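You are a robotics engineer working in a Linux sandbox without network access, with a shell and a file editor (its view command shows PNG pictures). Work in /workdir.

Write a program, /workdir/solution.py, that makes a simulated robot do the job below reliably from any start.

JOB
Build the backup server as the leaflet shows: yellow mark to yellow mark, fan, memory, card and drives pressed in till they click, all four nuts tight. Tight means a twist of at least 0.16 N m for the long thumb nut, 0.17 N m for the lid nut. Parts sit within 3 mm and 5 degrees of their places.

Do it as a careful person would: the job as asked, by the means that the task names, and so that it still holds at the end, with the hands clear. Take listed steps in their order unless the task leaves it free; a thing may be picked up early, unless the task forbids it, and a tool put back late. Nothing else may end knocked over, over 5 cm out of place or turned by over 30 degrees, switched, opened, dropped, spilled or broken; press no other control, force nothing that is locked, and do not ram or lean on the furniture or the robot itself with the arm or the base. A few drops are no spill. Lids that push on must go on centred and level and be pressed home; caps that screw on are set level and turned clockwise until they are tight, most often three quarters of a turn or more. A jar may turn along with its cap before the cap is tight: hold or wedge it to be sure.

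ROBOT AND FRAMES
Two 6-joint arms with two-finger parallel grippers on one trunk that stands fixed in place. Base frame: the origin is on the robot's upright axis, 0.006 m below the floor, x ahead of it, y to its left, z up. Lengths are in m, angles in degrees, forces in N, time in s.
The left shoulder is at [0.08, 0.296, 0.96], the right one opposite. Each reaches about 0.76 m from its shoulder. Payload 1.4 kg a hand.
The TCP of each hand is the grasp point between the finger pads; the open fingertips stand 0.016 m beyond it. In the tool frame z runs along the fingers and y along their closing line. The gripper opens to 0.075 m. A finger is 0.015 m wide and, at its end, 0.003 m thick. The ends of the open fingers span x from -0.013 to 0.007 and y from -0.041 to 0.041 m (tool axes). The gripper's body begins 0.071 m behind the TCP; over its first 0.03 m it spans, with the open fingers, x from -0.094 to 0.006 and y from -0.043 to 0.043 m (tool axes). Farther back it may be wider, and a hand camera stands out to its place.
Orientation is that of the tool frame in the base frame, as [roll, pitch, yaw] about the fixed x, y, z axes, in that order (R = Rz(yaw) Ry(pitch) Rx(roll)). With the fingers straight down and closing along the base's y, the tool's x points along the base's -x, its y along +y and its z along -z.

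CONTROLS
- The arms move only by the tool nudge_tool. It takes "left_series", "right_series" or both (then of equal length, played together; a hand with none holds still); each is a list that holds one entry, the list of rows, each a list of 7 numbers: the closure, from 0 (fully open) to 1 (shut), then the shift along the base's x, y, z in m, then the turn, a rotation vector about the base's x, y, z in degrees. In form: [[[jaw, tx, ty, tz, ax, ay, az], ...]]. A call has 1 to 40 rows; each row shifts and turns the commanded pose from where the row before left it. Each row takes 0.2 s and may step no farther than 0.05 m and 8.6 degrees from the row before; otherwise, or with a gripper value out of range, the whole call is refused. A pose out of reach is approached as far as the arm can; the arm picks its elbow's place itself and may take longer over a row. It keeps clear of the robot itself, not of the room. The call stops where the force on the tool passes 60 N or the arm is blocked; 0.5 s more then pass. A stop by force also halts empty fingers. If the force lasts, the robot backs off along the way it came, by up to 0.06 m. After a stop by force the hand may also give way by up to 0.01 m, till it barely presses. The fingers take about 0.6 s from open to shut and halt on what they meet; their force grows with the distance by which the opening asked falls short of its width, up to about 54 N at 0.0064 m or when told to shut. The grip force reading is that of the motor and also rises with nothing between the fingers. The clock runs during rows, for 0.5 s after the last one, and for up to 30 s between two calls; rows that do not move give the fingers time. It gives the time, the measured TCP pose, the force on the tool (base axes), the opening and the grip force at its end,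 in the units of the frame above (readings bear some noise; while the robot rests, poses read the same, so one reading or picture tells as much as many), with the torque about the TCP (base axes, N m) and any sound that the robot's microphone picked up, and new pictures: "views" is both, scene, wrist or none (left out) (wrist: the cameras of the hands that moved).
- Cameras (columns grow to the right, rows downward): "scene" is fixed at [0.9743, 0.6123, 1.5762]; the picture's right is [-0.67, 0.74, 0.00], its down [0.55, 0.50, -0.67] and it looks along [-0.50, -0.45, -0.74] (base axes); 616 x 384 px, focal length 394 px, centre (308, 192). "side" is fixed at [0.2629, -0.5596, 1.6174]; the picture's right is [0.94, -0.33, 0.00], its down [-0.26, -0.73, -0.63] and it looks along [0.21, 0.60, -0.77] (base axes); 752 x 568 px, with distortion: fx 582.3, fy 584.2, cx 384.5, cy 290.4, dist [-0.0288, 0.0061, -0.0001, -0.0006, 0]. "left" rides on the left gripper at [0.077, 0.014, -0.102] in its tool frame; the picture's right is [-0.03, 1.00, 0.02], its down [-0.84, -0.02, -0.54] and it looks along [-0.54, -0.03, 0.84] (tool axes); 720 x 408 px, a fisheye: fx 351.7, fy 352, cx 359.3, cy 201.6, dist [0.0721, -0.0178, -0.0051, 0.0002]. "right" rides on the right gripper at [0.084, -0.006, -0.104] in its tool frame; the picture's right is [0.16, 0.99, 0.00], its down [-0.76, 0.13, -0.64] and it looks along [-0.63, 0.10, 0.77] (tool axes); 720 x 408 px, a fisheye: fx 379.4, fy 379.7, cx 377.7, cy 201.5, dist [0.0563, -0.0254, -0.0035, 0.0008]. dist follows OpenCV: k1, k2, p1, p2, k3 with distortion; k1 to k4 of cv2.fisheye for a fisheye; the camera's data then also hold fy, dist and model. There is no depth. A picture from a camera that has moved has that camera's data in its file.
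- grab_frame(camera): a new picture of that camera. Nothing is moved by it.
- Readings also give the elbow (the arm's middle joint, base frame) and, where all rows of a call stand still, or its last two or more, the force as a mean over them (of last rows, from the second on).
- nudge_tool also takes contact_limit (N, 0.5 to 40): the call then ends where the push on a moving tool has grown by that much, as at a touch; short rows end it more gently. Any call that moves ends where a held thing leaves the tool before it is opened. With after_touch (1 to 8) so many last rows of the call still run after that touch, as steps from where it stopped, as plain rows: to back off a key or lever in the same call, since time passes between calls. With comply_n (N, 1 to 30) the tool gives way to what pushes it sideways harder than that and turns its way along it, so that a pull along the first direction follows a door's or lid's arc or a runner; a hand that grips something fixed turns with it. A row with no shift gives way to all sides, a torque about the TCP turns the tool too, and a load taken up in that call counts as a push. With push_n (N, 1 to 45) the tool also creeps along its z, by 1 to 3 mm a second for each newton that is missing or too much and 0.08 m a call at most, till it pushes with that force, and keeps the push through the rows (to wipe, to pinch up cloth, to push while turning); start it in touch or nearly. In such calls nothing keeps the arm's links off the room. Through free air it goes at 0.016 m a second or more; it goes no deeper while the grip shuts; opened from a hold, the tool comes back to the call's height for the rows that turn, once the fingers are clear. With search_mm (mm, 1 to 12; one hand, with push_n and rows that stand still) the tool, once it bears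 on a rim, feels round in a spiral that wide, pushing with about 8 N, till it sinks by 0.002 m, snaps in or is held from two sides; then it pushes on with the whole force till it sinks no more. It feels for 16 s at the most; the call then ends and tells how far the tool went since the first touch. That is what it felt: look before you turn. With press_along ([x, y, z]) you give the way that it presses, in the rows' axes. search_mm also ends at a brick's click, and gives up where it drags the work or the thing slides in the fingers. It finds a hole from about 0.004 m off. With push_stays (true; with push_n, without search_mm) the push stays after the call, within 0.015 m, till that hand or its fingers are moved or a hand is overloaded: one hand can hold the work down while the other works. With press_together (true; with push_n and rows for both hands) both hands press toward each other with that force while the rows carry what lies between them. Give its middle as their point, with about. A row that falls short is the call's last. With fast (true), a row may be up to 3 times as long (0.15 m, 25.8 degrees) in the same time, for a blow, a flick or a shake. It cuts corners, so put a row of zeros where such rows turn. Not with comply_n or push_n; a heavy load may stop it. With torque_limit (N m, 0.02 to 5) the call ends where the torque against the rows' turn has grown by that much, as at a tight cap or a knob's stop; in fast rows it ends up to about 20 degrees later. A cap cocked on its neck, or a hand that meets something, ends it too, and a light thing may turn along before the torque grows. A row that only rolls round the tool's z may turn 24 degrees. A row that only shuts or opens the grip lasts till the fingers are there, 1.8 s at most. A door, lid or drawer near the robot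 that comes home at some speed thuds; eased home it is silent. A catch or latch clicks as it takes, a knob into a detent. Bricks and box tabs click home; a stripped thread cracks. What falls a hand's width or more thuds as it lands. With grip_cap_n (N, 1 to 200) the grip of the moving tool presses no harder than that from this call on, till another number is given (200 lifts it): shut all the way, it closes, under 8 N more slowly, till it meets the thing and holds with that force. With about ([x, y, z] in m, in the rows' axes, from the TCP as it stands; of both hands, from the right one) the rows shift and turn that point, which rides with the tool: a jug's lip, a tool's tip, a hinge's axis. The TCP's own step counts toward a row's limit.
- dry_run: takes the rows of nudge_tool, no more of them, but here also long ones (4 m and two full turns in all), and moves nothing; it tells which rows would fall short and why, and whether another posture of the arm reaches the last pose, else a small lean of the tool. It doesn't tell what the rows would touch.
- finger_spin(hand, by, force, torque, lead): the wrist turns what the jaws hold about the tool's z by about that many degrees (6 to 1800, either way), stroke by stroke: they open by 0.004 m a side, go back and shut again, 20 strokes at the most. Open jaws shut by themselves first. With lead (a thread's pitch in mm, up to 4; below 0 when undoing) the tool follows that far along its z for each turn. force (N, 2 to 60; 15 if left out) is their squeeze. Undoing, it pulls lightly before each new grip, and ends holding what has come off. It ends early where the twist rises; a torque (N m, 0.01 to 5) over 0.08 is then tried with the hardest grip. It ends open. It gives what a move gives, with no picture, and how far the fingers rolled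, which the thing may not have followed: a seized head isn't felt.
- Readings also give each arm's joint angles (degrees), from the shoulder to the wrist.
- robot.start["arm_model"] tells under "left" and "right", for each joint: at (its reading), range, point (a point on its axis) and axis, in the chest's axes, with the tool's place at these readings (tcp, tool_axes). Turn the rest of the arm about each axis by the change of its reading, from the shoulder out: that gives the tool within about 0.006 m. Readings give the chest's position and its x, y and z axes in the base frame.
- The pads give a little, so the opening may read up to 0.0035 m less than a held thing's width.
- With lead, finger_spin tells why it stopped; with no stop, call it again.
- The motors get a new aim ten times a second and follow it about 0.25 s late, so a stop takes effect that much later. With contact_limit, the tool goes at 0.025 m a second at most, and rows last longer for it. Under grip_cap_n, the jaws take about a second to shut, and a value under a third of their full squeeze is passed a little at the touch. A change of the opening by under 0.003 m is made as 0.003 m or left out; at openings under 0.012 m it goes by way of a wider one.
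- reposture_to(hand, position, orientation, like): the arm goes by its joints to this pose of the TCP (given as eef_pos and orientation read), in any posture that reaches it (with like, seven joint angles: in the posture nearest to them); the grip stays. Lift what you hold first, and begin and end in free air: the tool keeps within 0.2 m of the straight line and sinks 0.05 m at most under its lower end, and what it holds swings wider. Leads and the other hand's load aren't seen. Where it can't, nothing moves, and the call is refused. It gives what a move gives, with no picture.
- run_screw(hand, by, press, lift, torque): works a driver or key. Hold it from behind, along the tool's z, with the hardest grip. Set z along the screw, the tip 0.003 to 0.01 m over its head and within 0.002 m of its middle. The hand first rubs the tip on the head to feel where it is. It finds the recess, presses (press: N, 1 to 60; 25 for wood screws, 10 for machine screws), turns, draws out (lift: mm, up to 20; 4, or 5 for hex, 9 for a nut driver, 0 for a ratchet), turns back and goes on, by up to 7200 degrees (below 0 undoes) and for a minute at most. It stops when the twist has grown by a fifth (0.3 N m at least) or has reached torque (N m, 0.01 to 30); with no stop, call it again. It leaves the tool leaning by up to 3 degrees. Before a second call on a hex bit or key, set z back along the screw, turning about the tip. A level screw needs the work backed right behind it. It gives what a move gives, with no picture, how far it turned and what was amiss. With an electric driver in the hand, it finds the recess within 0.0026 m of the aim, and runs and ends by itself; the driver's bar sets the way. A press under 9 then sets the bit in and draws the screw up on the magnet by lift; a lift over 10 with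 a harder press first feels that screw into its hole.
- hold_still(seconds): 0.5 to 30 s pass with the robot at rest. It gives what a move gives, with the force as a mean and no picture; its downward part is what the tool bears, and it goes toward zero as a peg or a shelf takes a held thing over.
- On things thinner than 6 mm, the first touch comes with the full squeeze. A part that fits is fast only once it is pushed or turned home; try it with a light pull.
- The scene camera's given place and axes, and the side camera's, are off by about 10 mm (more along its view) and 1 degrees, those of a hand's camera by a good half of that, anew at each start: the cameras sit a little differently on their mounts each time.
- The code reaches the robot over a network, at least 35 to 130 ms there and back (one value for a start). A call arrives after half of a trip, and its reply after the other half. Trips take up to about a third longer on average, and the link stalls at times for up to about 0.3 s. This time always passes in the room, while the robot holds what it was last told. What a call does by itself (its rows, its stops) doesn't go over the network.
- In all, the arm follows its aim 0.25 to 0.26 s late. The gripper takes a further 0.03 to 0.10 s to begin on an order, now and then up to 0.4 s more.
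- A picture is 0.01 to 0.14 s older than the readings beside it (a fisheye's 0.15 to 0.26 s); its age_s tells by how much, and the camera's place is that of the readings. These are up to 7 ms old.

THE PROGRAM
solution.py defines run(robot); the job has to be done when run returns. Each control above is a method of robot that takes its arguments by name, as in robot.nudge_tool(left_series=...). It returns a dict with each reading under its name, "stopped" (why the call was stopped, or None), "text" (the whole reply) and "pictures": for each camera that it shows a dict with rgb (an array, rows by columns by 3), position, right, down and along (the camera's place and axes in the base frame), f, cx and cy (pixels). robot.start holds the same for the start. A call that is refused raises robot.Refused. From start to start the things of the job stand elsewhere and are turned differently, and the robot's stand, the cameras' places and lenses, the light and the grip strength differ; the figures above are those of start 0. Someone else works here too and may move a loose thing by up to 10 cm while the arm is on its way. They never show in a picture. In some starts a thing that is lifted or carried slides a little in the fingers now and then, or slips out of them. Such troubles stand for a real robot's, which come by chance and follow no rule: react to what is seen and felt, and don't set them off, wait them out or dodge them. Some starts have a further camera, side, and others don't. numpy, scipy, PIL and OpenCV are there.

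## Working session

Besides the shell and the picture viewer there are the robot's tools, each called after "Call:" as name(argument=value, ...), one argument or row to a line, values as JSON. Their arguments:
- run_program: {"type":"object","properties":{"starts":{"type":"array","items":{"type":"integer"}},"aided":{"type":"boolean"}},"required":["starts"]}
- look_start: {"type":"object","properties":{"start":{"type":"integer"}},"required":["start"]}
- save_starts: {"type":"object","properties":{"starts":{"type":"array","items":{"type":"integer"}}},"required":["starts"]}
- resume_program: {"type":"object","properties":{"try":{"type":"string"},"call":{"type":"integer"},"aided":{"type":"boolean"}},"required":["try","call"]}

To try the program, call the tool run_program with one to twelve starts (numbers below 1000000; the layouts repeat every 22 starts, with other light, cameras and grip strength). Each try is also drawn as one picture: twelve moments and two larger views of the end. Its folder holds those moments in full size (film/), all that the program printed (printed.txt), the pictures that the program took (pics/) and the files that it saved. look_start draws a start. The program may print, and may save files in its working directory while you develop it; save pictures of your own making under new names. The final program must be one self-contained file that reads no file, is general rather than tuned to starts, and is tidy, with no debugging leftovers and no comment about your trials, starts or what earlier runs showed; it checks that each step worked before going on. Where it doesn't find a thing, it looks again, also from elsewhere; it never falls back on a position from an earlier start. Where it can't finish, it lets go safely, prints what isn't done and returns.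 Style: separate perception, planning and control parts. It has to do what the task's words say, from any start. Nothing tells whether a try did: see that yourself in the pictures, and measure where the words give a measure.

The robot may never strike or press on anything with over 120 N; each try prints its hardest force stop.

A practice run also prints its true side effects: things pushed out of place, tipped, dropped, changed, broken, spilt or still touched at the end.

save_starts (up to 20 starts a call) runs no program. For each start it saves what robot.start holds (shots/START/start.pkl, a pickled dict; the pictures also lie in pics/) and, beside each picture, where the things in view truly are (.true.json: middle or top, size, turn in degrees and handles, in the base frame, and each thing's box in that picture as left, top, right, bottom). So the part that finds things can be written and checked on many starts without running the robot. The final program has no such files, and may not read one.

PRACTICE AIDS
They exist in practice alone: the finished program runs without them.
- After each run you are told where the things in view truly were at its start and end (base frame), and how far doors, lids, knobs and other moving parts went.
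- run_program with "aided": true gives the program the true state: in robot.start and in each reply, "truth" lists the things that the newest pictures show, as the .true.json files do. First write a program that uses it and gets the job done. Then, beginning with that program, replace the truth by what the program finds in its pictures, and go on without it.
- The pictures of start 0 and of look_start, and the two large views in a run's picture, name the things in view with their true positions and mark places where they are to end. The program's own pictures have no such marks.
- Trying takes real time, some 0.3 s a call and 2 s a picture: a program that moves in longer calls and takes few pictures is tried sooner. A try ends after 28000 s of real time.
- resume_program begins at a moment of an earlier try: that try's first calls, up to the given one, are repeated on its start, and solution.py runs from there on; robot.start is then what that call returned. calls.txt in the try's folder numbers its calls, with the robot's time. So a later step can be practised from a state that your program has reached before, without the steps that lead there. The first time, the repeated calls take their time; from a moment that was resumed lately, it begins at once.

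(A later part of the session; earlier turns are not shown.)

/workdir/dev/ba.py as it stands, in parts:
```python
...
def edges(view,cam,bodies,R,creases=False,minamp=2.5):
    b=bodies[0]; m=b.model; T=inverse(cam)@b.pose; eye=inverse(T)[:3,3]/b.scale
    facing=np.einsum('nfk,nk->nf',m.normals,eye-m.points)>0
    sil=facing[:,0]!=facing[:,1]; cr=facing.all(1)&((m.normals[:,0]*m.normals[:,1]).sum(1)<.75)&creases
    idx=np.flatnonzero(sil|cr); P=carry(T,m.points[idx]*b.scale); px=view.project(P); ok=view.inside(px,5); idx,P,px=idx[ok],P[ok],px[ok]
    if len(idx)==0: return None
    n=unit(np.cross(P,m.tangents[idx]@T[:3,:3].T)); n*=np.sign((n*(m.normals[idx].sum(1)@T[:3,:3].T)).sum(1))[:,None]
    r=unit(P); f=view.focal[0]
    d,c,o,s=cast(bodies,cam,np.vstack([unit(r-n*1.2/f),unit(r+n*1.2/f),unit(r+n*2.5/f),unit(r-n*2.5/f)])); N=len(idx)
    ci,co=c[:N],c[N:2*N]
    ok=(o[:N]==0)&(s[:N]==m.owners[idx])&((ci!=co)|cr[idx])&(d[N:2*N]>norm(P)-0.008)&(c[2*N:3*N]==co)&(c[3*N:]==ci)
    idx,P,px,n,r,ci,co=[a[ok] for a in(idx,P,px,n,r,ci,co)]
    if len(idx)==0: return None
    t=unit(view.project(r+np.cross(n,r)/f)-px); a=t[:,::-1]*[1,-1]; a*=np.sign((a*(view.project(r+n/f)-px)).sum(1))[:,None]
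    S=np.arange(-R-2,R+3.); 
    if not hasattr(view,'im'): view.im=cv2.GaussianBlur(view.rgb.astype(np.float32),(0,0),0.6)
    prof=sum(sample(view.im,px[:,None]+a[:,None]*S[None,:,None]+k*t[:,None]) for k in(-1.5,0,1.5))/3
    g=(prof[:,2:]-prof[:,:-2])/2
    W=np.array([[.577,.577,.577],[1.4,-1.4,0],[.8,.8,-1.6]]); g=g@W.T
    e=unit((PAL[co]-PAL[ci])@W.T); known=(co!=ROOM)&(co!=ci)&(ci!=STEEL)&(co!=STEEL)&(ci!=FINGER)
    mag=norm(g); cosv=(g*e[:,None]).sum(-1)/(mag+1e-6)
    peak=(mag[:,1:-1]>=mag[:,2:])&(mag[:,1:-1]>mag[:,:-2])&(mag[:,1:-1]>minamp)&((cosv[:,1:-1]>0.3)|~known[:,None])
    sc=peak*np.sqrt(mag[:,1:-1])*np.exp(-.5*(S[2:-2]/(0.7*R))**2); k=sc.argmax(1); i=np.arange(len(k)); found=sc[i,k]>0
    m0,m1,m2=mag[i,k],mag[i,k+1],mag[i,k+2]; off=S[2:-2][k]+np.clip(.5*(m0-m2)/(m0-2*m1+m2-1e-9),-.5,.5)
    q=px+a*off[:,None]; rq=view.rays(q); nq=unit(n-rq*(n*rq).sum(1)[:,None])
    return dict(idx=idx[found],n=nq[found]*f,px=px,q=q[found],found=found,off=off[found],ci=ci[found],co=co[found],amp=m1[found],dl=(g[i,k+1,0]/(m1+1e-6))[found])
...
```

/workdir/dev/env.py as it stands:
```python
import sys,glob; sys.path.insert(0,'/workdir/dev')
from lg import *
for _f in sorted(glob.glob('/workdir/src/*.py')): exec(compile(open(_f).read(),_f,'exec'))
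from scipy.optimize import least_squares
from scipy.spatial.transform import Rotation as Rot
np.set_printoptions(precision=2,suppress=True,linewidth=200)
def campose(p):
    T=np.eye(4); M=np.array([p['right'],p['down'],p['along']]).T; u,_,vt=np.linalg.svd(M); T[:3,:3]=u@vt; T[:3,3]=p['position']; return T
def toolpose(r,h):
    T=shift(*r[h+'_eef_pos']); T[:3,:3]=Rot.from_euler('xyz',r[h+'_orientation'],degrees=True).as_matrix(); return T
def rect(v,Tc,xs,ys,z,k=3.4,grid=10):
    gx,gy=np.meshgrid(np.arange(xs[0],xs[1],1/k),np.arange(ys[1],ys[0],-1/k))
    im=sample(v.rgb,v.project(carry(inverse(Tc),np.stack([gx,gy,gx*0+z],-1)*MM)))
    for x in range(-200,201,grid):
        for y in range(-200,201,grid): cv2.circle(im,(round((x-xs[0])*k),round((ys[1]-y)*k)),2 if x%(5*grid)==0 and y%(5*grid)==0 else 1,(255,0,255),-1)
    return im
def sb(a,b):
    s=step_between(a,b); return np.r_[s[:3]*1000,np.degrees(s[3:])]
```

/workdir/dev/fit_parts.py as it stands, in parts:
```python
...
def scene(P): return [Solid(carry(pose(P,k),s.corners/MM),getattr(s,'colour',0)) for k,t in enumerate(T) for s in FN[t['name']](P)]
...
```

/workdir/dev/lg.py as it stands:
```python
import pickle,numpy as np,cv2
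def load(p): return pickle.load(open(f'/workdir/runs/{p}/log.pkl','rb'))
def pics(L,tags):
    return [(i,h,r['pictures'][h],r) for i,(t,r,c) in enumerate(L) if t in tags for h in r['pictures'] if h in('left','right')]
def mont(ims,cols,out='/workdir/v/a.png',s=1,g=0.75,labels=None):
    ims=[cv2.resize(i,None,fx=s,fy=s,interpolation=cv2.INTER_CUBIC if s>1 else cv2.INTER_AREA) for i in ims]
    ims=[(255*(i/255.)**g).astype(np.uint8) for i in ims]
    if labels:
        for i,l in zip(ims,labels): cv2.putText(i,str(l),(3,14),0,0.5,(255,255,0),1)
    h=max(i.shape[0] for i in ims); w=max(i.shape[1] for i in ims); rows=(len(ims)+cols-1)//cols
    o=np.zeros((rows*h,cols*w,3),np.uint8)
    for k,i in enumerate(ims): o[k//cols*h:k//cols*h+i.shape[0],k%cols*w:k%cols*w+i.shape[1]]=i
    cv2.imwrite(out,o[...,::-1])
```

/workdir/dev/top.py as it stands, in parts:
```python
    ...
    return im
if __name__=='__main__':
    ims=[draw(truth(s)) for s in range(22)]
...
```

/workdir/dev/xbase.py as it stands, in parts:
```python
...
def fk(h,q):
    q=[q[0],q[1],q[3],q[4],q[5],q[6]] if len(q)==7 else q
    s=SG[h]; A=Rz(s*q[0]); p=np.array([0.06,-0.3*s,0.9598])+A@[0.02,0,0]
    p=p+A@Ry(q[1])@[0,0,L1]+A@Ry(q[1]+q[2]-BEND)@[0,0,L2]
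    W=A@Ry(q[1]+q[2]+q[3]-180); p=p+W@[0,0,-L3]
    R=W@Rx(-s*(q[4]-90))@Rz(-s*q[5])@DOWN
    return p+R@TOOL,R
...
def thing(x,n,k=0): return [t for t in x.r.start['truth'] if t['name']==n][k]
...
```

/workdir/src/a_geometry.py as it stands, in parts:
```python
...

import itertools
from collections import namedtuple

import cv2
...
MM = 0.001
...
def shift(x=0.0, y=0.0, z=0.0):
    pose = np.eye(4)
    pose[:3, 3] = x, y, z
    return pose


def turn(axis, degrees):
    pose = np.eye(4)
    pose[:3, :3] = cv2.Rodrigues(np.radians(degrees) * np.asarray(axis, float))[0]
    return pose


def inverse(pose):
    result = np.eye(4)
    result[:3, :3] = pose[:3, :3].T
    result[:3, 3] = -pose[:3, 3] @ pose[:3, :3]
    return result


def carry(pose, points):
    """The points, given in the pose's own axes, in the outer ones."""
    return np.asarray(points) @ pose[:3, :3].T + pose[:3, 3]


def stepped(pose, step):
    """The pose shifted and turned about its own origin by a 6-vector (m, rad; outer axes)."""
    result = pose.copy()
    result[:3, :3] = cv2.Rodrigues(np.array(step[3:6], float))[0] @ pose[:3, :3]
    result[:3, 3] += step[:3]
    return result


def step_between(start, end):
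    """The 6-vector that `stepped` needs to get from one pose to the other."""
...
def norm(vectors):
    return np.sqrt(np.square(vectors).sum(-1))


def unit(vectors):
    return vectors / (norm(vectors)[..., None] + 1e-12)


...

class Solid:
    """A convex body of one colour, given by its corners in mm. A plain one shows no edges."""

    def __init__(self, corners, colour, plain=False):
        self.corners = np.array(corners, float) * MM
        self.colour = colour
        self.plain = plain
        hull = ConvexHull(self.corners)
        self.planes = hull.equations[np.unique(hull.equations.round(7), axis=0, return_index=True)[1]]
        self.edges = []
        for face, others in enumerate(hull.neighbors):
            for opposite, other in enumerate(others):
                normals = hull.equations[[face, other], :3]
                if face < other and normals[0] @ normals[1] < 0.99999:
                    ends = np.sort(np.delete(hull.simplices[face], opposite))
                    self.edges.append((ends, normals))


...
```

View /workdir/v/a.png

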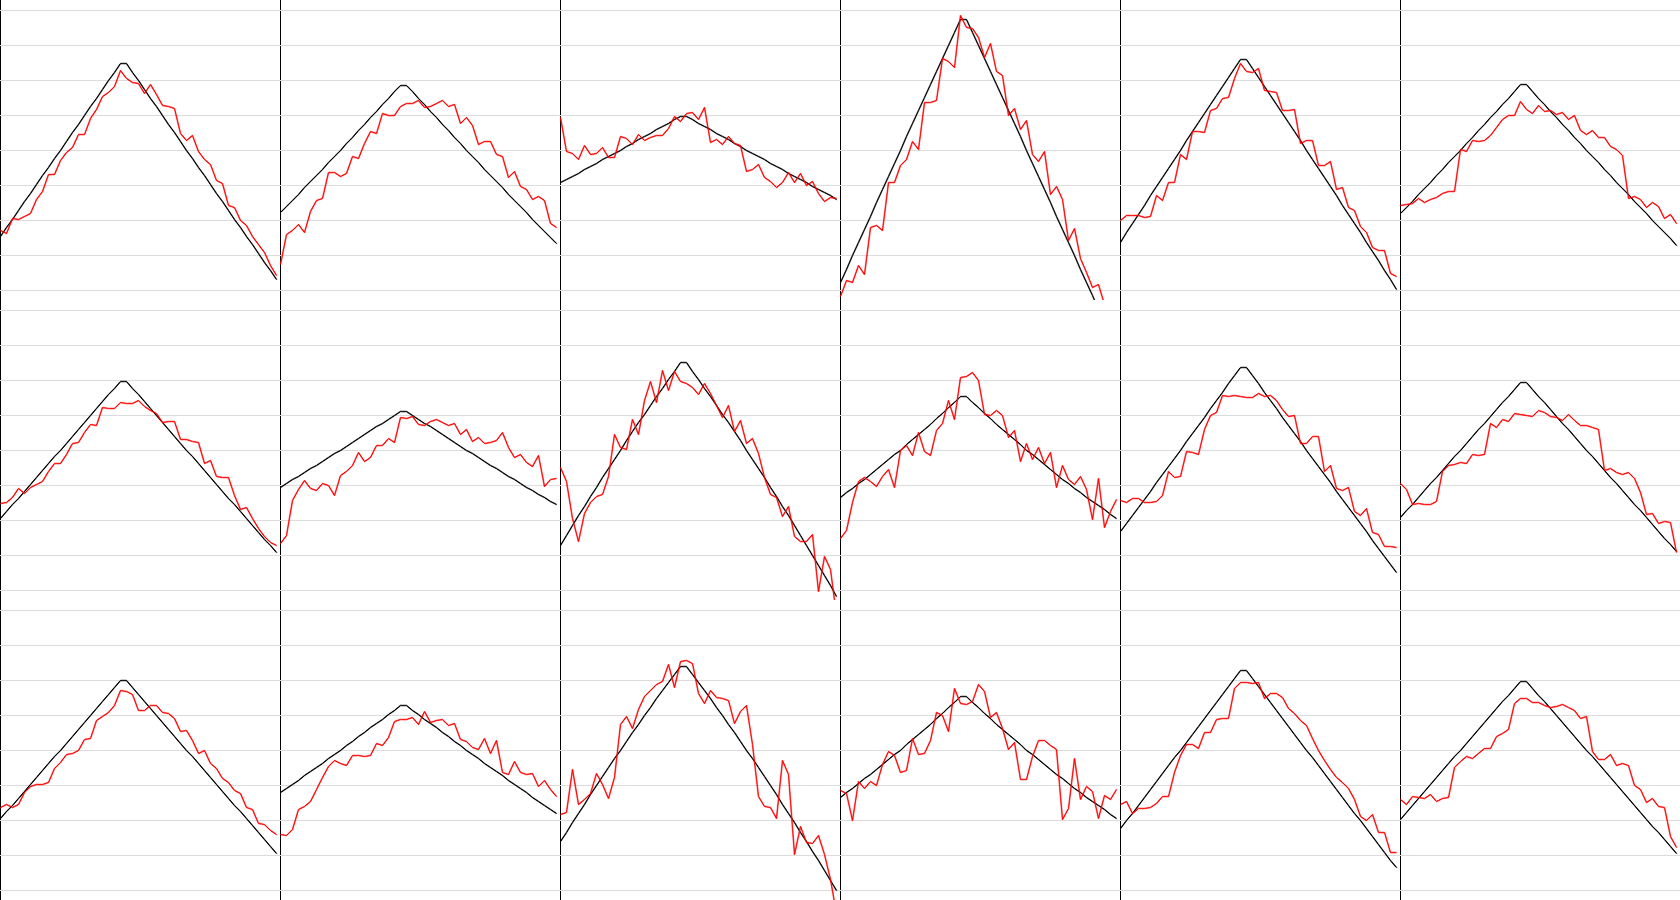

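```bash
cd /workdir/dev; cat > /tmp/a.py <<'E'
import sys; sys.path.insert(0,'/workdir/dev')
from env import *
import xbase as xb
np.set_printoptions(precision=3)
for run in('004_start12','006_start23','006_start25'):
  L=load(run)
  for h in('left','right'):
    A=[];B=[];C=[]; M=None
    for t,r,c in L:
        if h in r['pictures'] and h+'_eef_pos' in r:
            T=toolpose(r,h); K=campose(r['pictures'][h]); p,R=xb.fk(h,r[h+'_joint angles']); F=shift(*p); F[:3,:3]=R
            if M is None: M=inverse(T)@K
            K=K@inverse(M); A.append(sb(np.eye(4),inverse(T)@K)); B.append(sb(T,F)); C.append(sb(np.eye(4),inverse(F)@K))
    print(run,h,'tool-cam',np.std(A,0),'tool-fk',np.std(B,0),np.mean(B,0),'fk-cam',np.std(C,0))
print(r['pictures']if 0 else {k:v for k,v in L[1][1]['pictures']['left'].items() if k!='rgb'}, L[1][1]['left_eef_pos'],L[1][1]['left_orientation'],L[1][1]['left_joint angles'])
print(np.array([r['right_joint angles'] for t,r,c in L if t=='stair'][:24]).T[[0,1,3,4,5,6]])
print([(r['chest position'],r['chest axes'][0]) for t,r,c in L[:6]])
E
python /tmp/a.py
```

```text
004_start12 left tool-cam [0.194 0.161 0.155 0.033 0.036 0.025] tool-fk [0.252 0.222 0.248 0.046 0.059 0.041] [-0.01   0.008 -0.161 -0.014  0.001  0.004] fk-cam [0.245 0.301 0.227 0.04  0.051 0.036]
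004_start12 right tool-cam [0.157 0.17  0.206 0.043 0.025 0.029] tool-fk [0.217 0.199 0.253 0.038 0.05  0.054] [ 0.004  0.058 -0.179 -0.009  0.011  0.019] fk-cam [0.252 0.231 0.199 0.038 0.045 0.044]
006_start23 left tool-cam [0.083 0.101 0.113 0.051 0.043 0.022] tool-fk [0.214 0.246 0.207 0.054 0.052 0.04 ] [-0.006  0.041 -0.033 -0.005 -0.022 -0.004] fk-cam [0.198 0.212 0.236 0.055 0.077 0.027]
006_start23 right tool-cam [0.15  0.147 0.188 0.029 0.046 0.025] tool-fk [0.133 0.296 0.188 0.037 0.041 0.055] [ 0.031  0.003  0.079  0.022 -0.02  -0.016] fk-cam [0.205 0.22  0.187 0.052 0.053 0.047]
006_start25 left tool-cam [0.122 0.161 0.044 0.036 0.047 0.032] tool-fk [0.182 0.212 0.236 0.05  0.029 0.061] [ 0.009  0.075 -0.118  0.001 -0.003  0.007] fk-cam [0.193 0.114 0.217 0.038 0.046 0.046]
006_start25 right tool-cam [0.23  0.191 0.13  0.03  0.054 0.024] tool-fk [0.369 0.27  0.273 0.054 0.074 0.026] [ 0.07  -0.084 -0.007  0.    -0.014 -0.001] fk-cam [0.333 0.247 0.26  0.055 0.058 0.023]
{'position': array([0.296, 0.325, 1.055]), 'right': array([ 0.048,  0.997, -0.054]), 'down': array([ 0.874, -0.016,  0.485]), 'along': array([ 0.483, -0.07 , -0.873]), 'f': 365.4, 'cx': 361.2, 'cy': 210.4, 'fy': 365.7, 'dist': array([ 0.068, -0.029, -0.004,  0.   ]), 'model': 'fisheye', 'age_s': 0.202} [0.3569, 0.3255, 0.9406] [-179.8, -11.8, -174.9] [-5.0, 26.9, 0.0, 83.4, 81.5, 89.8, 0.0]
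[[ 2.2  2.3  2.2  2.3  2.4  2.5  2.6  2.6  2.6  2.8  2.9  3.   3.   3.1  3.2  3.2  3.5  3.5  3.6  3.7  3.9  3.9  3.8  3.6]
 [43.2 43.2 43.2 43.6 43.6 43.7 43.8 44.  44.1 44.2 44.2 44.2 44.3 44.3 44.3 44.4 44.5 44.5 44.5 44.8 44.9 44.9 44.9 44.8]
 [64.5 64.5 65.1 64.6 64.7 64.7 65.3 64.8 65.  65.2 65.8 65.8 65.8 66.  66.2 66.2 66.4 66.4 66.7 66.3 66.6 66.6 66.6 66.1]
 [55.5 55.4 55.1 55.6 55.5 55.7 55.4 55.9 55.8 55.8 55.7 55.8 56.1 55.9 55.9 56.2 56.5 56.5 56.2 56.9 56.7 56.7 56.7 57. ]
 [68.8 68.8 68.6 68.7 68.7 68.7 68.7 68.8 68.8 69.2 69.4 69.6 69.5 69.6 69.8 69.8 70.  70.  70.  70.3 70.5 70.5 70.5 70.5]
 [47.6 47.6 47.7 47.6 47.7 47.7 47.6 47.7 47.7 48.1 48.2 48.3 48.3 48.3 48.3 48.4 48.5 48.6 48.6 49.  49.1 49.1 49.  49.1]]
[([0.0, -0.0001, 0.9599], [1.0, -0.0005, 0.0]), ([0.0, -0.0001, 0.9599], [1.0, 0.0, 0.0]), ([0.0, -0.0001, 0.9599], [1.0, 0.0, 0.0]), ([0.0, -0.0001, 0.9599], [1.0, 0.0, 0.0]), ([0.0, -0.0001, 0.9599], [1.0, 0.0, 0.0]), ([0.0, -0.0001, 0.9599], [1.0, 0.0, 0.0])]
```

```bash
cd /workdir; mkdir -p old; cp -r src old/src0; sed -i "s#/workdir/src/\*.py#/workdir/old/src0/*.py#" dev/env.py
python - <<'E'
s=open('/workdir/src/a_geometry.py').read()
s=s[:s.index('class Solid:')]
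s=s.replace("import itertools\nfrom collections import namedtuple\n","import heapq\nimport itertools\nfrom collections import namedtuple\nfrom functools import cached_property, lru_cache\n")
s=s.replace('''def turn(axis, degrees):
    pose = np.eye(4)''','''def turn(axis, degrees):
    pose = np.eye(4)''')
s=s.replace('''def inverse(pose):
    result = np.eye(4)
    result[:3, :3] = pose[:3, :3].T
    result[:3, 3] = -pose[:3, 3] @ pose[:3, :3]
    return result
''','''inverse = np.linalg.inv
''')
s=s.replace('''    """The points, given in the pose's own axes, in the outer ones."""
    return np.asarray(points) @ pose[:3, :3].T + pose[:3, 3]
''','''    """The points, given in the axes of a pose (or of each of many), in the outer ones."""
    origin = pose[:3, 3] if pose.ndim == 2 else pose[..., None, :3, 3]
    return np.asarray(points) @ pose[..., :3, :3].swapaxes(-1, -2) + origin
''')
s+='''def lever(offsets):
    """Matrices (3 x 6) that give the shift of points at these offsets from the origin of a step."""
    x, y, z = np.moveaxis(offsets, -1, 0)
    result = np.zeros(x.shape + (3, 6))
    result[..., :3] = np.eye(3)
    for row, column, value in (0, 4, z), (0, 5, -y), (1, 3, -z), (1, 5, x), (2, 3, y), (2, 4, -x):
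        result[..., row, column] = value
    return result


def step_axes(pose):
    """The matrix that turns a step from the pose's axes into the outer ones."""
    return np.kron(np.eye(2), pose[:3, :3])


def doubt(millimetres, degrees):
    """The covariance of a step with these deviations, each given once or per axis."""
    return np.diag(np.square(np.r_[np.ones(3) * millimetres * MM, np.radians(np.ones(3) * degrees)]))


def pairs(*choices):
    return itertools.product(*choices)


SIDES = (1, -1)


class Solid:
    """A convex body of one colour, given by its corners in mm. A plain one shows no edges."""

    def __init__(self, corners, colour, plain=False, rounding=0.0):
        self.corners = np.array(corners, float) * MM
        self.colour = colour
        self.rounding = rounding * MM
        hull = ConvexHull(self.corners)
        self.planes = hull.equations[np.unique(hull.equations.round(7), axis=0, return_index=True)[1]]
        self.edges = []
        for face, others in enumerate([] if plain else hull.neighbors):
            for opposite, other in enumerate(others):
                normals = hull.equations[[face, other], :3]
                if face < other and normals[0] @ normals[1] < 0.99999:
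                    self.edges.append((self.corners[np.delete(hull.simplices[face], opposite)], normals))


def box(xs, ys, zs, colour, plain=False):
    """A box between the given bounds; a single number stands for that far to both sides."""
    bounds = [(-b, b) if np.isscalar(b) else b for b in (xs, ys, zs)]
    return Solid(list(pairs(*bounds)), colour, plain)


def prism(outline, zs, colour, rounding=0.0):
    return Solid([(x, y, z) for z in zs for x, y in outline], colour, rounding=rounding)


def cylinder(x, y, radius, zs, colour):
    angles = np.linspace(0, 2 * np.pi, 24 if radius > 5 else 12, endpoint=False)
    return prism(list(zip(x + radius * np.cos(angles), y + radius * np.sin(angles))), zs, colour, radius)


class Model:
    """A rigid set of solids, with points strung along its edges."""

    def __init__(self, solids, spacing=2.0):
        self.corners = np.vstack([s.corners for s in solids])
        self.corners = self.corners[ConvexHull(self.corners).vertices]
        self.low = np.array([s.corners.min(0) for s in solids], np.float32)
        self.high = np.array([s.corners.max(0) for s in solids], np.float32)
        self.rounding = np.array([s.rounding for s in solids], np.float32)
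        self.bulky = np.flatnonzero((self.high - self.low).min(1) > 0.5 * MM)
        self.middle = (self.low.min(0) + self.high.max(0)) / 2
        self.radius = norm(self.corners - self.middle).max()
        self.colours = np.array([s.colour for s in solids])
        most = max(len(s.planes) for s in solids)
        self.planes = np.array([np.resize(s.planes, (most, 4)) for s in solids], np.float32)
        rows = []
        for index, solid in enumerate(solids):
            for (a, b), normals in solid.edges:
                count = int(norm(b - a) / (spacing * MM) + 0.8)
                rows += [(a + (b - a) * (k + 0.5) / count, unit(b - a), normals, index) for k in range(count)]
        order = np.random.default_rng(0).permutation(len(rows))
        self.points, self.tangents, self.normals, self.owners = (np.array(column)[order] for column in zip(*rows))

    def cast(self, origin, rays):
        """How far each ray runs to the first solid it meets (inf: none), and which that is."""
        depth, which = np.full(len(rays), np.inf), np.zeros(len(rays), int)
        origin, rays = origin.astype(np.float32), rays.astype(np.float32)
        slowness = 1 / (rays + np.float32(1e-12))
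        enter, leave = np.float32(0), np.float32(np.inf)
        for axis in range(3):
            a = slowness[:, axis, None] * (self.low[:, axis] - origin[axis])
            b = slowness[:, axis, None] * (self.high[:, axis] - origin[axis])
            enter, leave = np.maximum(enter, np.minimum(a, b)), np.minimum(leave, np.maximum(a, b))
        ray, solid = np.nonzero(enter <= leave)
        closing = np.einsum('npk,nk->np', self.planes[solid, :, :3], rays[ray]) + np.float32(1e-12)
        reach = -(self.planes[:, :, :3] @ origin + self.planes[:, :, 3])[solid] / closing
        enter = np.where(closing < 0, reach, 0).max(1)
        hits = np.flatnonzero((enter > 0) & (enter <= np.where(closing > 0, reach, np.inf).min(1)))
        hits = hits[np.argsort(-enter[hits])]
        depth[ray[hits]], which[ray[hits]] = enter[hits], solid[hits]
        return depth, which

    def distance(self, points, within):
        """How far points lie outside the solids' rounded boxes (below 0: inside), where that is near."""
        points = points.astype(np.float32)
        result = np.full(len(points), within, np.float32)
        near = ((self.low < points.max(0) + within) & (self.high > points.min(0) - within)).all(1)
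        for index in self.bulky[near[self.bulky]]:
            low, high, rounding = self.low[index], self.high[index], self.rounding[index]
            x, y, z = np.maximum(low - points, points - high).T
            x, y = x + rounding, y + rounding
            flat = np.where((x > 0) & (y > 0), np.hypot(x, y), np.maximum(x, y)) - rounding
            result = np.minimum(result, np.where((flat > 0) & (z > 0), np.hypot(flat, z), np.maximum(flat, z)))
        return result

    @cached_property
    def skin(self):
        """Points spread over the surface, the outermost corners among them."""
        cell = min(12 * MM, self.radius / 4)
        points = [self.points]
        for index in self.bulky[self.rounding[self.bulky] == 0]:
            spans = zip(self.low[index], self.high[index])
            points.append(list(pairs(*(np.linspace(a, b, int((b - a) / cell) + 2) for a, b in spans))))
        points = np.vstack(points)
        points = points[self.distance(points, cell) > -0.5 * MM]
        points = points[np.unique(np.floor(points / cell), axis=0, return_index=True)[1]]
        return np.vstack([self.corners[::1 + len(self.corners) // 32], points])
'''
open('/workdir/src/a_geometry.py','w').write(s)
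E
cat > src/b_models.py <<'E'


# =============================================================================
# The things of the job: their shapes in mm at the nominal size, and their seats
# =============================================================================

BLACK, GREEN, YELLOW, GOLD, BRASS, STEEL, WHITE, RED, BLUE, PURPLE, GREY, FINGER, WOOD, TABLE, ROOM = range(15)
PALETTE = np.array([
    (30, 30, 32), (15, 75, 40), (170, 150, 25), (130, 105, 35), (100, 75, 20),
    (130, 130, 135), (165, 165, 160), (115, 15, 10), (15, 35, 90), (70, 45, 130),
    (95, 100, 110), (70, 70, 72), (110, 80, 45), (60, 80, 100), (80, 80, 80)], np.float32)

# A place where two fingers can hold a thing: its middle and the width there (mm), and the closing line.
Pinch = namedtuple('Pinch', 'middle width line')


class Kind:
    """A sort of thing: its shape, the turns about z that leave it the same, and where it can be held."""

    def __init__(self, name, solids, twins=(0,), pinches=(), spacing=2.0):
        self.name = name
        self.model = Model(solids, spacing)
        self.twins = np.array([turn(Z, angle) for angle in twins])
        self.round = len(twins) > 4
        self.pinches = [Pinch(*pinch) for pinch in pinches]


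def corner_mark(x, y, legs, z):
    return prism([(x, y), (x + legs, y), (x, y + legs)], (z, z + 0.1), YELLOW)


def frame_solids():
    solids = [box(130, 98, (0, 5), BLACK), box((-114, 54), 75, (7, 10), GREEN), corner_mark(-56.2, -36.2, 15, 10),
              box((-42.4, 2.4), 22.4, (10, 16.1), BLACK), box((-36.2, -3.8), 16.2, (16.1, 16.2), GOLD),
              box((-108, -99.6), 20.3, (10, 17.5), BLACK)]
    for a in SIDES:
        solids += [box((-42.4, 2.4), (a * 19.5, a * 22.4), (16.1, 17.5), BLACK),
                   box((-20 + a * 19.5, -20 + a * 22.4), 19.5, (16.1, 17.5), BLACK),
                   cylinder(-20 + a * 44, 0, 4, (10, 20), STEEL), cylinder(-20 + a * 44, 0, 2.6, (20, 38), STEEL),
                   box((-86.7, 46.7), (a * 56, a * 64), (10, 16.6), BLACK),
                   box((-108.2, -99.4), (a * 20.3, a * 27.3), (10, 20.6), BLACK if a > 0 else YELLOW)]
    for a, b in pairs(SIDES, SIDES):
        solids += [cylinder(-20 + a * 56, b * 34, 4.2, (10, 17.5), STEEL),
                   box((-20 + a * 66.9, -20 + a * 73.8), (b * 55.7, b * 64.3), (10, 20.4), BLACK if a > 0 else YELLOW),
                   cylinder(a * 120, b * 88, 5, (5, 94), BRASS),
                   cylinder(a * 120, b * 88, 2.5, (94, 110 if a == b else 103), STEEL)]
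    for x, a in pairs((72.2, 102.1), SIDES):
        solids.append(box((x - 8.2, x + 8.2), (a * 50.5, a * 54), (5, 39.8), BLACK))
        solids += [box((x + b * 5.2, x + b * 8.2), (a * 42, a * 50.5), (5, 39.8), BLACK) for b in SIDES]
    return solids


def sink_solids():
    solids = [box(28, 28, (0, 21), STEEL)]
    for a in SIDES:
        solids += [box((a * 28, a * 54), 10.9, (0, 3.9), STEEL), cylinder(a * 44, 0, 3, (3.9, 4), BLACK),
                   box((a * 25.5, a * 28), 28, (21, 25), STEEL)]
        solids += [box((a * 15.3, a * 25.5), (b * 25.5, b * 28), (21, 25), STEEL) for b in SIDES]
    return solids


def lid_solids():
    solids = [box(130, 98, (0, 4), WHITE), box(45.2, 6.5, (17.8, 29.9), BLACK)]
    for a in SIDES:
        solids.append(box((a * 34.5, a * 45.3), 5.6, (4, 17.8), BLACK))
        solids += [box((x - 1.75, x + 1.75), (a * 33.2, a * 76.8), (4, 4.1), BLACK) for x in range(-90, 91, 10)]
    return solids


def parts_board_solids():
    solids = [box(120, 150, (0, 8), WOOD), box((-95, -73), (-117, -95), (8, 16), WOOD, plain=True)]
    racks = (-40, 45, 1.2, 6), (0, 45, 1.2, 6), (40, 12, 1.3, 8), (82, 35, 5.4, 20), (124, 35, 5.4, 20)
    for (y, span, gap, height), a, b in pairs(racks, SIDES, SIDES):
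        x = -35 + a * span
        solids.append(box((x - 4, x + 4), (y + b * gap, y + b * (gap + 4.3)), (8, 8 + height), WOOD, plain=True))
    return solids


ANY_TURN = range(0, 360, 10)
FRAME = Kind('server frame', frame_solids(), spacing=2.5)
PARTS_BOARD = Kind('parts board', parts_board_solids(), spacing=4)
PROCESSOR = Kind('processor', [box(18.7, 18.7, (0, 2.2), GREEN), box(15, 15, (2.2, 4.3), GREEN),
                               box(15, 15, (4.3, 4.4), WHITE), corner_mark(-15, -15, 12.2, 4.4)],
                 pinches=[((0, 0, 1), 37.5, X), ((0, 0, 1), 37.5, Y)], spacing=1.5)
SINK = Kind('heat sink', sink_solids(), (0, 180), [((0, 0, 15), 56, Y), ((0, 0, 16), 56, X)])
THUMB_NUT = Kind('long thumb nut', [cylinder(0, 0, 7.9, (0, 2.2), RED), cylinder(0, 0, 5.3, (2.2, 28.3), RED),
                                    cylinder(0, 0, 9.1, (28.3, 41.3), RED)],
                 ANY_TURN, [((0, 0, 35), 18, Y), ((0, 0, 14), 10.5, Y)], spacing=1.2)
FAN = Kind('processor fan', [box(24.9, 24.9, (0, 14.7), BLACK), cylinder(0, 0, 10.2, (14.7, 14.8), WHITE)],
           (0, 90, 180, 270), [((0, 0, 10), 50, Y)], spacing=1.5)
MEMORY = Kind('memory module', [box(66.6, 0.7, (0, 9), GOLD), box((-51.9, 66.4), 3.27, (9, 33), BLUE),
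                                box((-66.4, -51.9), 3.27, (9, 33), YELLOW)],
              pinches=[((x, 0, 24), 6.5, Y) for x in (0, -45, 45)])
CARD = Kind('network card', [box(0.8, 20, (0, 10.6), GOLD), box(0.8, (-25.6, 40.1), (10.6, 55.1), GREEN),
                             box(5.9, (-11.6, 22), (26.5, 53), BLACK), box(6.9, (-39.9, -25.6), (16.1, 55), YELLOW)],
            pinches=[((0, 3, 44), 12, X), ((0, -33, 35.5), 39, Z)], spacing=1.5)
DRIVE = Kind('backup drive', [box(4.7, 50.1, (0, 70), GREY), box(4.8, 35.1, (28.2, 53.4), WHITE),
                              box(4.8, 35.1, (53.4, 63.2), PURPLE)],
             (0, 180), [((0, 0, 60), 9.5, X)])
LID = Kind('server lid', lid_solids(), (0, 180), [((0, 0, 23), 13, Y)], spacing=4)
LID_NUT = Kind('lid nut', [cylinder(0, 0, 7.3, (0, 5), BRASS), cylinder(0, 0, 11, (5, 16.7), BRASS)],
               ANY_TURN, [((0, 0, 11), 22, Y)], spacing=1.2)


@lru_cache(maxsize=None)
def hand_model(side, opening):
    """The gripper in the tool's axes, at an opening in mm; the fingers alone show edges."""
    blade = [(5.9, -0.15, 16), (-4.7, -0.15, 16), (5.9, 2.75, 16), (-18.5, 0.35, 3.7),
             (-66.7, 2.8, -55.5), (7.7, 2.8, -55), (7.7, 14.1, -55)]
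    rib = [(7.4, 1.7, -15.1), (7.4, 7.75, -15.1), (7.7, 23.5, -53.8), (7.8, 23.5, -61.7),
           (7.8, 3.6, -61.7), (-28.7, 3.6, -61.9), (-28.7, 23.5, -61.9)]
    solids = [Solid([(x, a * (y + opening / 2), z) for x, y, z in corners], FINGER)
              for corners, a in pairs((blade, rib), SIDES)]
    rack = (side * (opening / 2 - 35), side * (opening / 2 + 23))
    return Model(solids + [box((-14, 8), rack, (-80, -62), FINGER, plain=True),
                           box((-94, 7), 43, (-101, -70), FINGER, plain=True),
                           box((-79, -9), 35, (-270, -101), FINGER, plain=True)])
E
cat > src/c_view.py <<'E'


# =============================================================================
# Perception: pictures, and models fitted to their edges
# =============================================================================

# Brightness, red against green and yellow against blue, from red, green and blue.
OPPONENT = np.array([(0.577, 0.577, 0.577), (1.4, -1.4, 0), (0.8, 0.8, -1.6)], np.float32)
FICKLE = np.isin(np.arange(len(PALETTE)), (STEEL, FINGER, ROOM))

Body = namedtuple('Body', 'model pose scale')
Outline = namedtuple('Outline', 'points pixels across colours share')
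Fit = namedtuple('Fit', 'pose information score share count')


class View:
    """One picture of a hand camera, with its fisheye lens. Bodies are given in the camera's axes."""

    def __init__(self, picture):
        self.rgb = picture['rgb']
        self.size = np.array(self.rgb.shape[1::-1])
        self.focal = np.array([picture['f'], picture.get('fy', picture['f'])])
        self.centre = np.array([picture['cx'], picture['cy']]) - 0.5
        self.angles = np.linspace(0, 1.45, 200)
        terms = sum(k * self.angles ** (2 * n + 2) for n, k in enumerate(picture['dist'][:4]))
        self.radii = np.maximum.accumulate(self.angles * (1 + terms))
        self.image = cv2.transform(cv2.GaussianBlur(self.rgb.astype(np.float32), (0, 0), 0.7), OPPONENT)

    def project(self, points):
        off = norm(points[..., :2]) + 1e-12
        radius = np.interp(np.arctan2(off, points[..., 2]), self.angles, self.radii)
        return self.centre + self.focal * points[..., :2] * (radius / off)[..., None]

    def rays(self, pixels):
        flat = (pixels - self.centre) / self.focal
        radius = norm(flat) + 1e-12
        angle = np.interp(radius, self.radii, self.angles)
        return np.concatenate([flat * (np.sin(angle) / radius)[..., None], np.cos(angle)[..., None]], -1)

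    def inside(self, pixels, margin=2):
        framed = ((pixels > margin) & (pixels < self.size - 1 - margin)).all(-1)
        return framed & (norm(pixels - self.centre) < 355 - margin)

    def flow(self, points, origin):
        """How the points' pixels move (2 x 6 each) with a step about the origin."""
        slopes = (self.project(points[:, None] + 1e-5 * np.eye(3)) - self.project(points)[:, None]) / 1e-5
        return slopes.swapaxes(1, 2) @ lever(points - origin)

    def grid(self, stride):
        columns, rows = np.meshgrid(*(np.arange(stride / 2 - 0.5, n, stride) for n in self.size))
        return np.stack([columns, rows], -1)

    def covered(self, bodies, stride=6):
        """A mask of the pixels that show the bodies or lie right beside them."""
        grid = self.grid(stride)
        hit = np.isfinite(cast(bodies, self.rays(grid.reshape(-1, 2)))[0]).reshape(grid.shape[:2])
        return cv2.resize(hit.astype(np.float32), tuple(self.size)) > 0.1


def sample(image, pixels, outside=None):
    """The image's values at pixels (rows by columns by 2), interpolated."""
    border = dict(borderMode=cv2.BORDER_REPLICATE) if outside is None else dict(borderValue=(outside,) * 4)
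    return cv2.remap(image, pixels.astype(np.float32, copy=False), None, cv2.INTER_LINEAR, **border)


def cast(bodies, rays):
    """Depth, colour, body and solid that each ray from the origin meets first."""
    depth, colour = np.full(len(rays), np.inf), np.full(len(rays), ROOM)
    owner, solid = np.full(len(rays), -1), np.zeros(len(rays), int)
    for index, (model, pose, scale) in enumerate(bodies):
        middle = carry(pose, model.middle * scale)
        near = np.flatnonzero(middle @ middle - np.maximum(rays @ middle, 0) ** 2 < (model.radius * scale) ** 2)
        if len(near):
            reach, which = model.cast(-pose[:3, 3] @ pose[:3, :3] / scale, rays[near] @ pose[:3, :3])
            first = reach * scale < depth[near]
            near, which = near[first], which[first]
            depth[near], colour[near], owner[near], solid[near] = reach[first] * scale, model.colours[which], index, which
    return depth, colour, owner, solid


def outline(view, body, others, most, offsets, margin=4):
    """Points on the body's visible edges, and the colours that belong at these pixel offsets across them."""
    model, pose, scale = body
    eye = -pose[:3, 3] @ pose[:3, :3] / scale
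    facing = np.einsum('nfk,nk->nf', model.normals, eye - model.points) > 0
    chosen = np.flatnonzero(facing[:, 0] != facing[:, 1])
    inside = view.inside(view.project(carry(pose, model.points[chosen] * scale)), margin)
    chosen = chosen[inside][:most]
    points = carry(pose, model.points[chosen] * scale)
    pixels = view.project(points)
    across = unit(view.project(points + 1e-4 * model.tangents[chosen] @ pose[:3, :3].T) - pixels)[:, ::-1] * (1, -1)
    steps = np.outer(offsets, (-1, 1))
    rays = view.rays(pixels + steps[:, :, None, None] * across)
    depth, colour, owner, solid = (a.reshape(rays.shape[:3]) for a in cast([body] + others, rays.reshape(-1, 3)))
    own = ((owner[0] == 0) & (solid[0] == model.owners[chosen])).any(0)
    hidden = (depth[0] < norm(points) - 8 * MM) & ((owner[0] != 0) | (solid[0] != model.owners[chosen]))
    shown = own & ~hidden.any(0) & (colour[0, 0] != colour[0, 1])
    share = inside.mean() * (1 - (hidden & (owner[0] != 0)).any(0).sum() / max(len(chosen), 1))
    return Outline(model.points[chosen][shown] * scale, pixels[shown], across[shown], colour[:, :, shown], share)


def expected_change(colours):
    """The direction in which the colour changes across edges, and where it can't be told."""
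    change = (PALETTE[colours[1]] - PALETTE[colours[0]]) @ OPPONENT.T
    return unit(change), FICKLE[colours].any(0) | (norm(change) < 45)


def likeness(image, pixels, reach, colours):
    """How much the image looks like the expected edges (0 to 1), for each row of trial pixels."""
    change = sample(image, pixels + reach, np.nan) - sample(image, pixels - reach, np.nan)
    direction, unknown = expected_change(colours)
    size = np.sqrt(np.einsum('tnk,tnk->tn', change, change))
    along = np.where(unknown, 0.85 * size, np.einsum('tnk,nk->tn', change, direction))
    agreement = np.nan_to_num(np.maximum(along / (size + 8), 0), nan=0.5)
    return np.square(agreement) @ balance(colours)


def balance(colours):
    """Weights for edge points, summing to 1, that let the rarer pairs of colours count for more."""
    pair = colours.min(0) * len(PALETTE) + colours.max(0)
    weights = (colours[0] != colours[1]) / np.sqrt(np.bincount(pair)[pair] + 0.05 * len(pair))
    return (weights / (weights.sum() + 1e-9)).astype(np.float32)


def rough_fit(view, body, others, hand, covariance):
    """The pose, within its doubt, at which the body's edges look best, found by narrowing random trials."""
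    offsets = (1.5, 2.5, 4, 6.5, 10)
    edges = outline(view, body, others, 260, offsets, margin=-25)
    if len(edges.pixels) < 12:
        return body.pose
    root = np.linalg.cholesky(covariance)
    flow = view.flow(carry(body.pose, edges.points), body.pose[:3, 3]).reshape(-1, 6) @ root
    spreads, modes = np.linalg.svd(flow / np.sqrt(len(edges.pixels)), full_matrices=False)[1:]
    if spreads[0] < 1.5:
        return body.pose
    flow = (modes @ flow.T).astype(np.float32)
    random = np.random.default_rng(0)
    best = np.zeros((1, 6))
    first = np.searchsorted(offsets[:-1], min(spreads[0] / 2, edges.pixels.std(0).max() / 2))
    for level in [*range(first, -1, -1), 0]:
        scatter = np.minimum(1.0, offsets[level] / spreads) if len(best) > 1 else 1.3
        count = int(np.clip(np.prod(1 + spreads / offsets[level]) * 25, 200, 3000)) if len(best) == 1 else 300
        trials = np.vstack([best, np.resize(best, (count, 6)) + scatter * random.standard_normal((count, 6))])
        pixels = edges.pixels.astype(np.float32) + (trials.astype(np.float32) @ flow).reshape(len(trials), -1, 2)
        reach = (offsets[level] * edges.across).astype(np.float32)
        scores = likeness(hand, pixels, reach, edges.colours[level]) - 0.002 * np.square(trials).sum(1)
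        best = trials[np.argsort(-scores)[:15]]
    return stepped(body.pose, root @ (best[0] @ modes))


def nearest_edges(view, edges, reach):
    """For each outline point the offset (px) of the likeliest edge across it, and whether there is one."""
    steps = np.arange(-reach - 2, reach + 3.0)
    lines = edges.pixels[:, None] + edges.across[:, None] * steps[:, None]
    along = 1.5 * edges.across[:, None, ::-1] * (1, -1)
    profiles = sum(sample(view.image, lines + k * along) for k in (-1, 0, 1)) / 3
    slopes = (profiles[:, 2:] - profiles[:, :-2]) / 2
    direction, unknown = expected_change(edges.colours[0])
    size = norm(slopes)
    before, here, after = size[:, :-2], size[:, 1:-1], size[:, 2:]
    fitting = unknown[:, None] | (np.einsum('nsk,nk->ns', slopes[:, 1:-1], direction) > 0.3 * here)
    merit = ((here >= after) & (here > before) & (here > 2.5) & fitting) * np.sqrt(here)
    best = np.arange(len(size)), (merit * np.exp(-np.square(steps[2:-2] / reach))).argmax(1)
    fraction = 0.5 * (before - after)[best] / ((before + after - 2 * here)[best] - 1e-9)
    lighter = slopes[:, 1:-1, 0][best] / (here[best] + 1e-9)
    return steps[2:-2][best[1]] + np.clip(fraction, -0.5, 0.5), merit[best] > 0, lighter


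def fine_fit(view, body, others, expected, covariance):
    """Draws the body onto the nearest edges. A seventh unknown takes up the glow of light into dark."""
    pose, glow = body.pose, 0.0
    prior = np.diag(np.full(7, 1 / 0.25 ** 2))
    prior[:6, :6] = inverse(covariance)
    for reach in 4, 2:
        edges = outline(view, body._replace(pose=pose), others, 500, (1.2, 2.5))
        clean = (edges.colours[0] == edges.colours[1]).all(0)
        if clean.sum() < 12:
            return Fit(pose, np.zeros((6, 6)), 0.0, 0.0, 0)
        edges = Outline(*(a[clean] for a in edges[:3]), edges.colours[:, :, clean], edges.share)
        offsets, found, lighter = nearest_edges(view, edges, reach)
        slopes = np.einsum('nk,nkj->nj', edges.across, view.flow(carry(pose, edges.points), pose[:3, 3]))
        slopes = np.c_[slopes, lighter]
        so_far, step = np.r_[step_between(expected, pose), 0], np.r_[np.zeros(6), glow]
        for tolerance in np.geomspace(reach * 0.6, 0.8, 6):
            misses = offsets - slopes @ step
            weights = found / np.square(1 + np.square(misses / tolerance)) * min(1, 80 / len(found)) / 0.45 ** 2
            information = slopes.T @ (slopes * weights[:, None])
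            step += np.linalg.solve(information + prior, slopes.T @ (weights * misses) - prior @ (so_far + step))
        pose, glow = stepped(pose, step), step[6]
    information = information[:6, :6] - np.outer(information[:6, 6], information[6, :6]) / (information + prior)[6, 6]
    score = (found & (abs(offsets - slopes @ step) < 1.1)) @ balance(edges.colours[0])
    return Fit(pose, information, float(score), edges.share, len(found))
E
cat > src/d_belief.py <<'E'


# =============================================================================
# Perception: what is believed of the arms and the things, and how surely
# =============================================================================

class Belief:
    """An extended Kalman filter over unknowns that each take up their share of a step."""

    def __init__(self):
        self.covariance = np.zeros((0, 0))
        self.unknowns = []

    def __len__(self):
        return len(self.covariance)

    def add(self, unknown, covariance):
        slots = slice(len(self), len(self) + len(covariance))
        self.covariance = np.pad(self.covariance, (0, len(covariance)))
        self.covariance[slots, slots] = covariance
        self.unknowns.append(unknown)
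        return slots

    def move(self, step):
        for unknown in self.unknowns:
            unknown.move(step[unknown.slots])

    def doubt(self, slopes):
        return slopes @ self.covariance @ slopes.T

    def fuse(self, measure, information, rounds=1):
        """Takes in a measurement; `measure()` gives what is unexplained of it, and its slopes."""
        done = np.zeros(len(self))
        for _ in range(rounds):
            miss, slopes = measure()
            trust = information @ inverse(np.eye(len(miss)) + self.doubt(slopes) @ information)
            gain = self.covariance @ slopes.T @ trust
            step = gain @ (miss + slopes @ done)
            self.move(step - done)
            done = step
        self.covariance -= gain @ (slopes @ self.covariance)
        self.covariance = (self.covariance + self.covariance.T) / 2

    def restate(self, slots, slopes, covariance):
        """Makes the error in these slots the given mix of all errors, plus a new one."""
        self.covariance[slots] = slopes @ self.covariance
        self.covariance[:, slots] = self.covariance @ slopes.T
        self.covariance[slots, slots] += covariance


class Numbers:
    """Plain unknown numbers."""

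    def __init__(self, belief, values, deviations):
        self.values = np.array(values, float)
        self.slots = belief.add(self, np.diag(np.square(deviations)))

    def move(self, step):
        self.values = self.values + step


class Node:
    """An unknown pose that rides on its parent."""

    def __init__(self, belief, parent, local, covariance):
        self.belief, self.parent, self.local = belief, parent, local
        self.slots = belief.add(self, covariance)

    def move(self, step):
        self.local = stepped(self.local, step)

    @property
    def base(self):
        return self.parent.pose if self.parent else np.eye(4)

    @property
    def pose(self):
        return self.base @ self.local

    def slopes(self, point):
        """How a point riding on this node shifts and turns (base axes) with each unknown."""
        slopes = self.parent.slopes(point) if self.parent else np.zeros((6, len(self.belief)))
        slopes[:, self.slots] = np.vstack([lever(point - self.pose[:3, 3]), np.eye(6)[3:]]) @ step_axes(self.base)
        return slopes

    def ride_on(self, parent, covariance):
        """Goes over to another parent where it is, give or take the covariance (that parent's axes)."""
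        pose = self.pose
        slopes = step_axes(parent.pose).T @ (self.slopes(pose[:3, 3]) - parent.slopes(pose[:3, 3]))
        self.belief.restate(self.slots, slopes, covariance)
        self.parent, self.local = parent, inverse(parent.pose) @ pose

    def put(self, parent, pose, covariance):
        """Forgets what was known, and starts from this pose."""
        self.belief.restate(self.slots, np.zeros((6, len(self.belief))), covariance)
        self.parent, self.local = parent, inverse(parent.pose) @ pose

    def loosen(self, covariance):
        self.belief.covariance[self.slots, self.slots] += covariance


UPPER_ARM, FOREARM, WRIST = 0.264, float(np.hypot(0.245, 0.06)), 0.074
LINKS = (shift(), Z), (shift(0.02), Y), (shift(z=UPPER_ARM), Y), (shift(z=FOREARM), Y), (shift(z=WRIST), X), (shift(), Z)
FLANGE_TO_TOOL = np.array([0.044, 0, 0.1662])
JOINT_LOW = np.array([-100, -60, 8, -74, -88, -117.5])
JOINT_HIGH = np.array([100, 115, 150, 101.5, 88, 117.5])


class Linkage:
    """An arm's joints: the angles that the motors read, and by how much the true ones differ."""

    def __init__(self, belief, side):
        self.belief = belief
        self.root = np.array([0.06, 0.3 * side, 0.9599])
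        self.offsets = Numbers(belief, np.zeros(6), [1.2, 1.5, 1.5, 2.5, 2.5, 2.5])
        self.sag = Numbers(belief, np.zeros(6), [0, 1.5, 1.5, 2, 2, 2])
        self.read(np.zeros(6))

    def read(self, angles):
        self.angles = angles
        self.levers = self.weight_levers(angles)
        self.known = None, None

    def forward(self, angles):
        """The tool's pose at these angles, and each joint's place and axis."""
        pose, joints = shift(*self.root), []
        for (link, axis), angle in zip(LINKS, angles):
            pose = pose @ link @ turn(axis, angle)
            joints.append((pose[:3, 3], pose[:3, :3] @ axis))
        return pose @ shift(*FLANGE_TO_TOOL), np.array(joints)

    def backward(self, poses):
        """The angles for a pose, or for each of many; the elbow's goes below 0 where it is out of reach."""
        axes = poses[..., :3, :3]
        x, y, z = np.moveaxis(poses[..., :3, 3] - axes @ FLANGE_TO_TOOL - self.root, -1, 0)
        swing = np.arctan2(y, x)
        outward = np.cos(swing) * axes[..., 0, 2] + np.sin(swing) * axes[..., 1, 2]
        sideways = np.cos(swing)[..., None] * axes[..., 1, :] - np.sin(swing)[..., None] * axes[..., 0, :]
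        pitch = np.arctan2(outward, axes[..., 2, 2]) % (2 * np.pi)
        out, up = np.hypot(x, y) - 0.02 - WRIST * np.sin(pitch), z - WRIST * np.cos(pitch)
        cosine = (out ** 2 + up ** 2 - UPPER_ARM ** 2 - FOREARM ** 2) / (2 * UPPER_ARM * FOREARM)
        elbow = np.arccos(np.clip(cosine, -1, 1))
        shoulder = np.arctan2(out, up) - np.arctan2(FOREARM * np.sin(elbow), UPPER_ARM + FOREARM * np.cos(elbow))
        return np.degrees(np.stack([swing, shoulder, elbow - np.maximum(cosine - 1, 0), pitch - shoulder - elbow,
                                    -np.arcsin(np.clip(sideways[..., 2], -1, 1)),
                                    np.arctan2(sideways[..., 0], sideways[..., 1])], -1))

    @staticmethod
    def weight_levers(angles):
        """The lever (m) of the hand's weight about each joint, less its usual one."""
        _, shoulder, elbow, wrist, lean, roll = np.moveaxis(np.radians(angles), -1, 0)
        hand = (WRIST + 0.08 * np.cos(lean)) * np.sin(shoulder + elbow + wrist)
        forearm = FOREARM * np.sin(shoulder + elbow) + 0.6 * hand
        whole = UPPER_ARM * np.sin(shoulder) + 0.7 * forearm
        return np.stack([0 * roll, whole - 0.35, forearm - 0.25, hand, -0.08 * np.sin(lean), 0 * roll], -1)

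    def angles_for(self, poses):
        """The readings at which the tool truly has these poses."""
        angles = self.backward(poses) - self.offsets.values
        return angles - self.sag.values * self.weight_levers(angles)

    def pose_at(self, angles):
        return self.forward(angles + self.offsets.values + self.sag.values * self.weight_levers(angles))[0]

    def chain(self):
        angles = self.angles + self.offsets.values + self.sag.values * self.levers
        if not np.array_equal(angles, self.known[0]):
            self.known = angles, self.forward(angles)
        return self.known[1]

    @property
    def pose(self):
        return self.chain()[0]

    def twists(self, point):
        """How a point riding on the tool shifts and turns for a degree of each joint."""
        places, axes = self.chain()[1].swapaxes(0, 1)
        return np.radians(np.c_[np.cross(axes, point - places), axes].T)

    def slopes(self, point):
        slopes = np.zeros((6, len(self.belief)))
        slopes[:, self.offsets.slots] = self.twists(point)
        slopes[:, self.sag.slots] = slopes[:, self.offsets.slots] * self.levers
        return slopes


def read_pose(reply, name):
    roll, pitch, yaw = reply[name + '_orientation']
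    return shift(*reply[name + '_eef_pos']) @ turn(Z, yaw) @ turn(Y, pitch) @ turn(X, roll)


class Arm:
    """One arm: its linkage, the tool with its play, and the camera on it."""

    PLAY = np.array([0.16, 0.07, 0.07, 0.12, 0.14, 0.14])

    def __init__(self, belief, name, start):
        self.belief, self.name = belief, name
        self.side = 1 if name == 'left' else -1
        self.linkage = Linkage(belief, self.side)
        self.tool = Node(belief, self.linkage, np.eye(4), doubt(0, 0))
        picture, camera = start['pictures'][name], np.eye(4)
        u, _, v = np.linalg.svd(np.array([picture['right'], picture['down'], picture['along']]).T)
        camera[:3, :3], camera[:3, 3] = u @ v, picture['position']
        mount = inverse(read_pose(start, name)) @ camera
        self.camera = Node(belief, self.tool, mount, step_axes(mount) @ doubt((4, 4, 8), 0.5) @ step_axes(mount).T)
        self.reading = np.eye(4)
        self.read(start)

    def read(self, reply):
        """Takes new readings. The farther the arm has gone, the less is left known of its play."""
        reading = read_pose(reply, self.name)
        step = step_between(self.reading, reading)
        self.reading, self.opening = reading, reply[self.name + '_grip_width']
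        self.force = np.array(reply[self.name + '_ft_force'])
        self.linkage.read(self.linkage.backward(reading))
        travel = norm(step[:3]) + 0.15 * norm(step[3:])
        kept = np.exp(-travel / 0.06)
        twists = step_axes(self.linkage.pose).T @ self.linkage.twists(reading[:3, 3]) * self.PLAY
        fresh = (1 - kept ** 2) * (twists @ twists.T + doubt(0.4, 0)) + min(1, travel / MM) * doubt(0.25, 0.1)
        self.belief.restate(self.tool.slots, kept * np.eye(len(self.belief))[self.tool.slots], fresh)
        self.tool.local = stepped(np.eye(4), kept * step_between(np.eye(4), self.tool.local))

    def body(self):
        return Body(hand_model(self.side, round(self.opening / MM)), self.tool.pose, 1.0)


class Thing(Node):
    """A thing on the table, in a hand or in the server."""

    def __init__(self, belief, kind, size):
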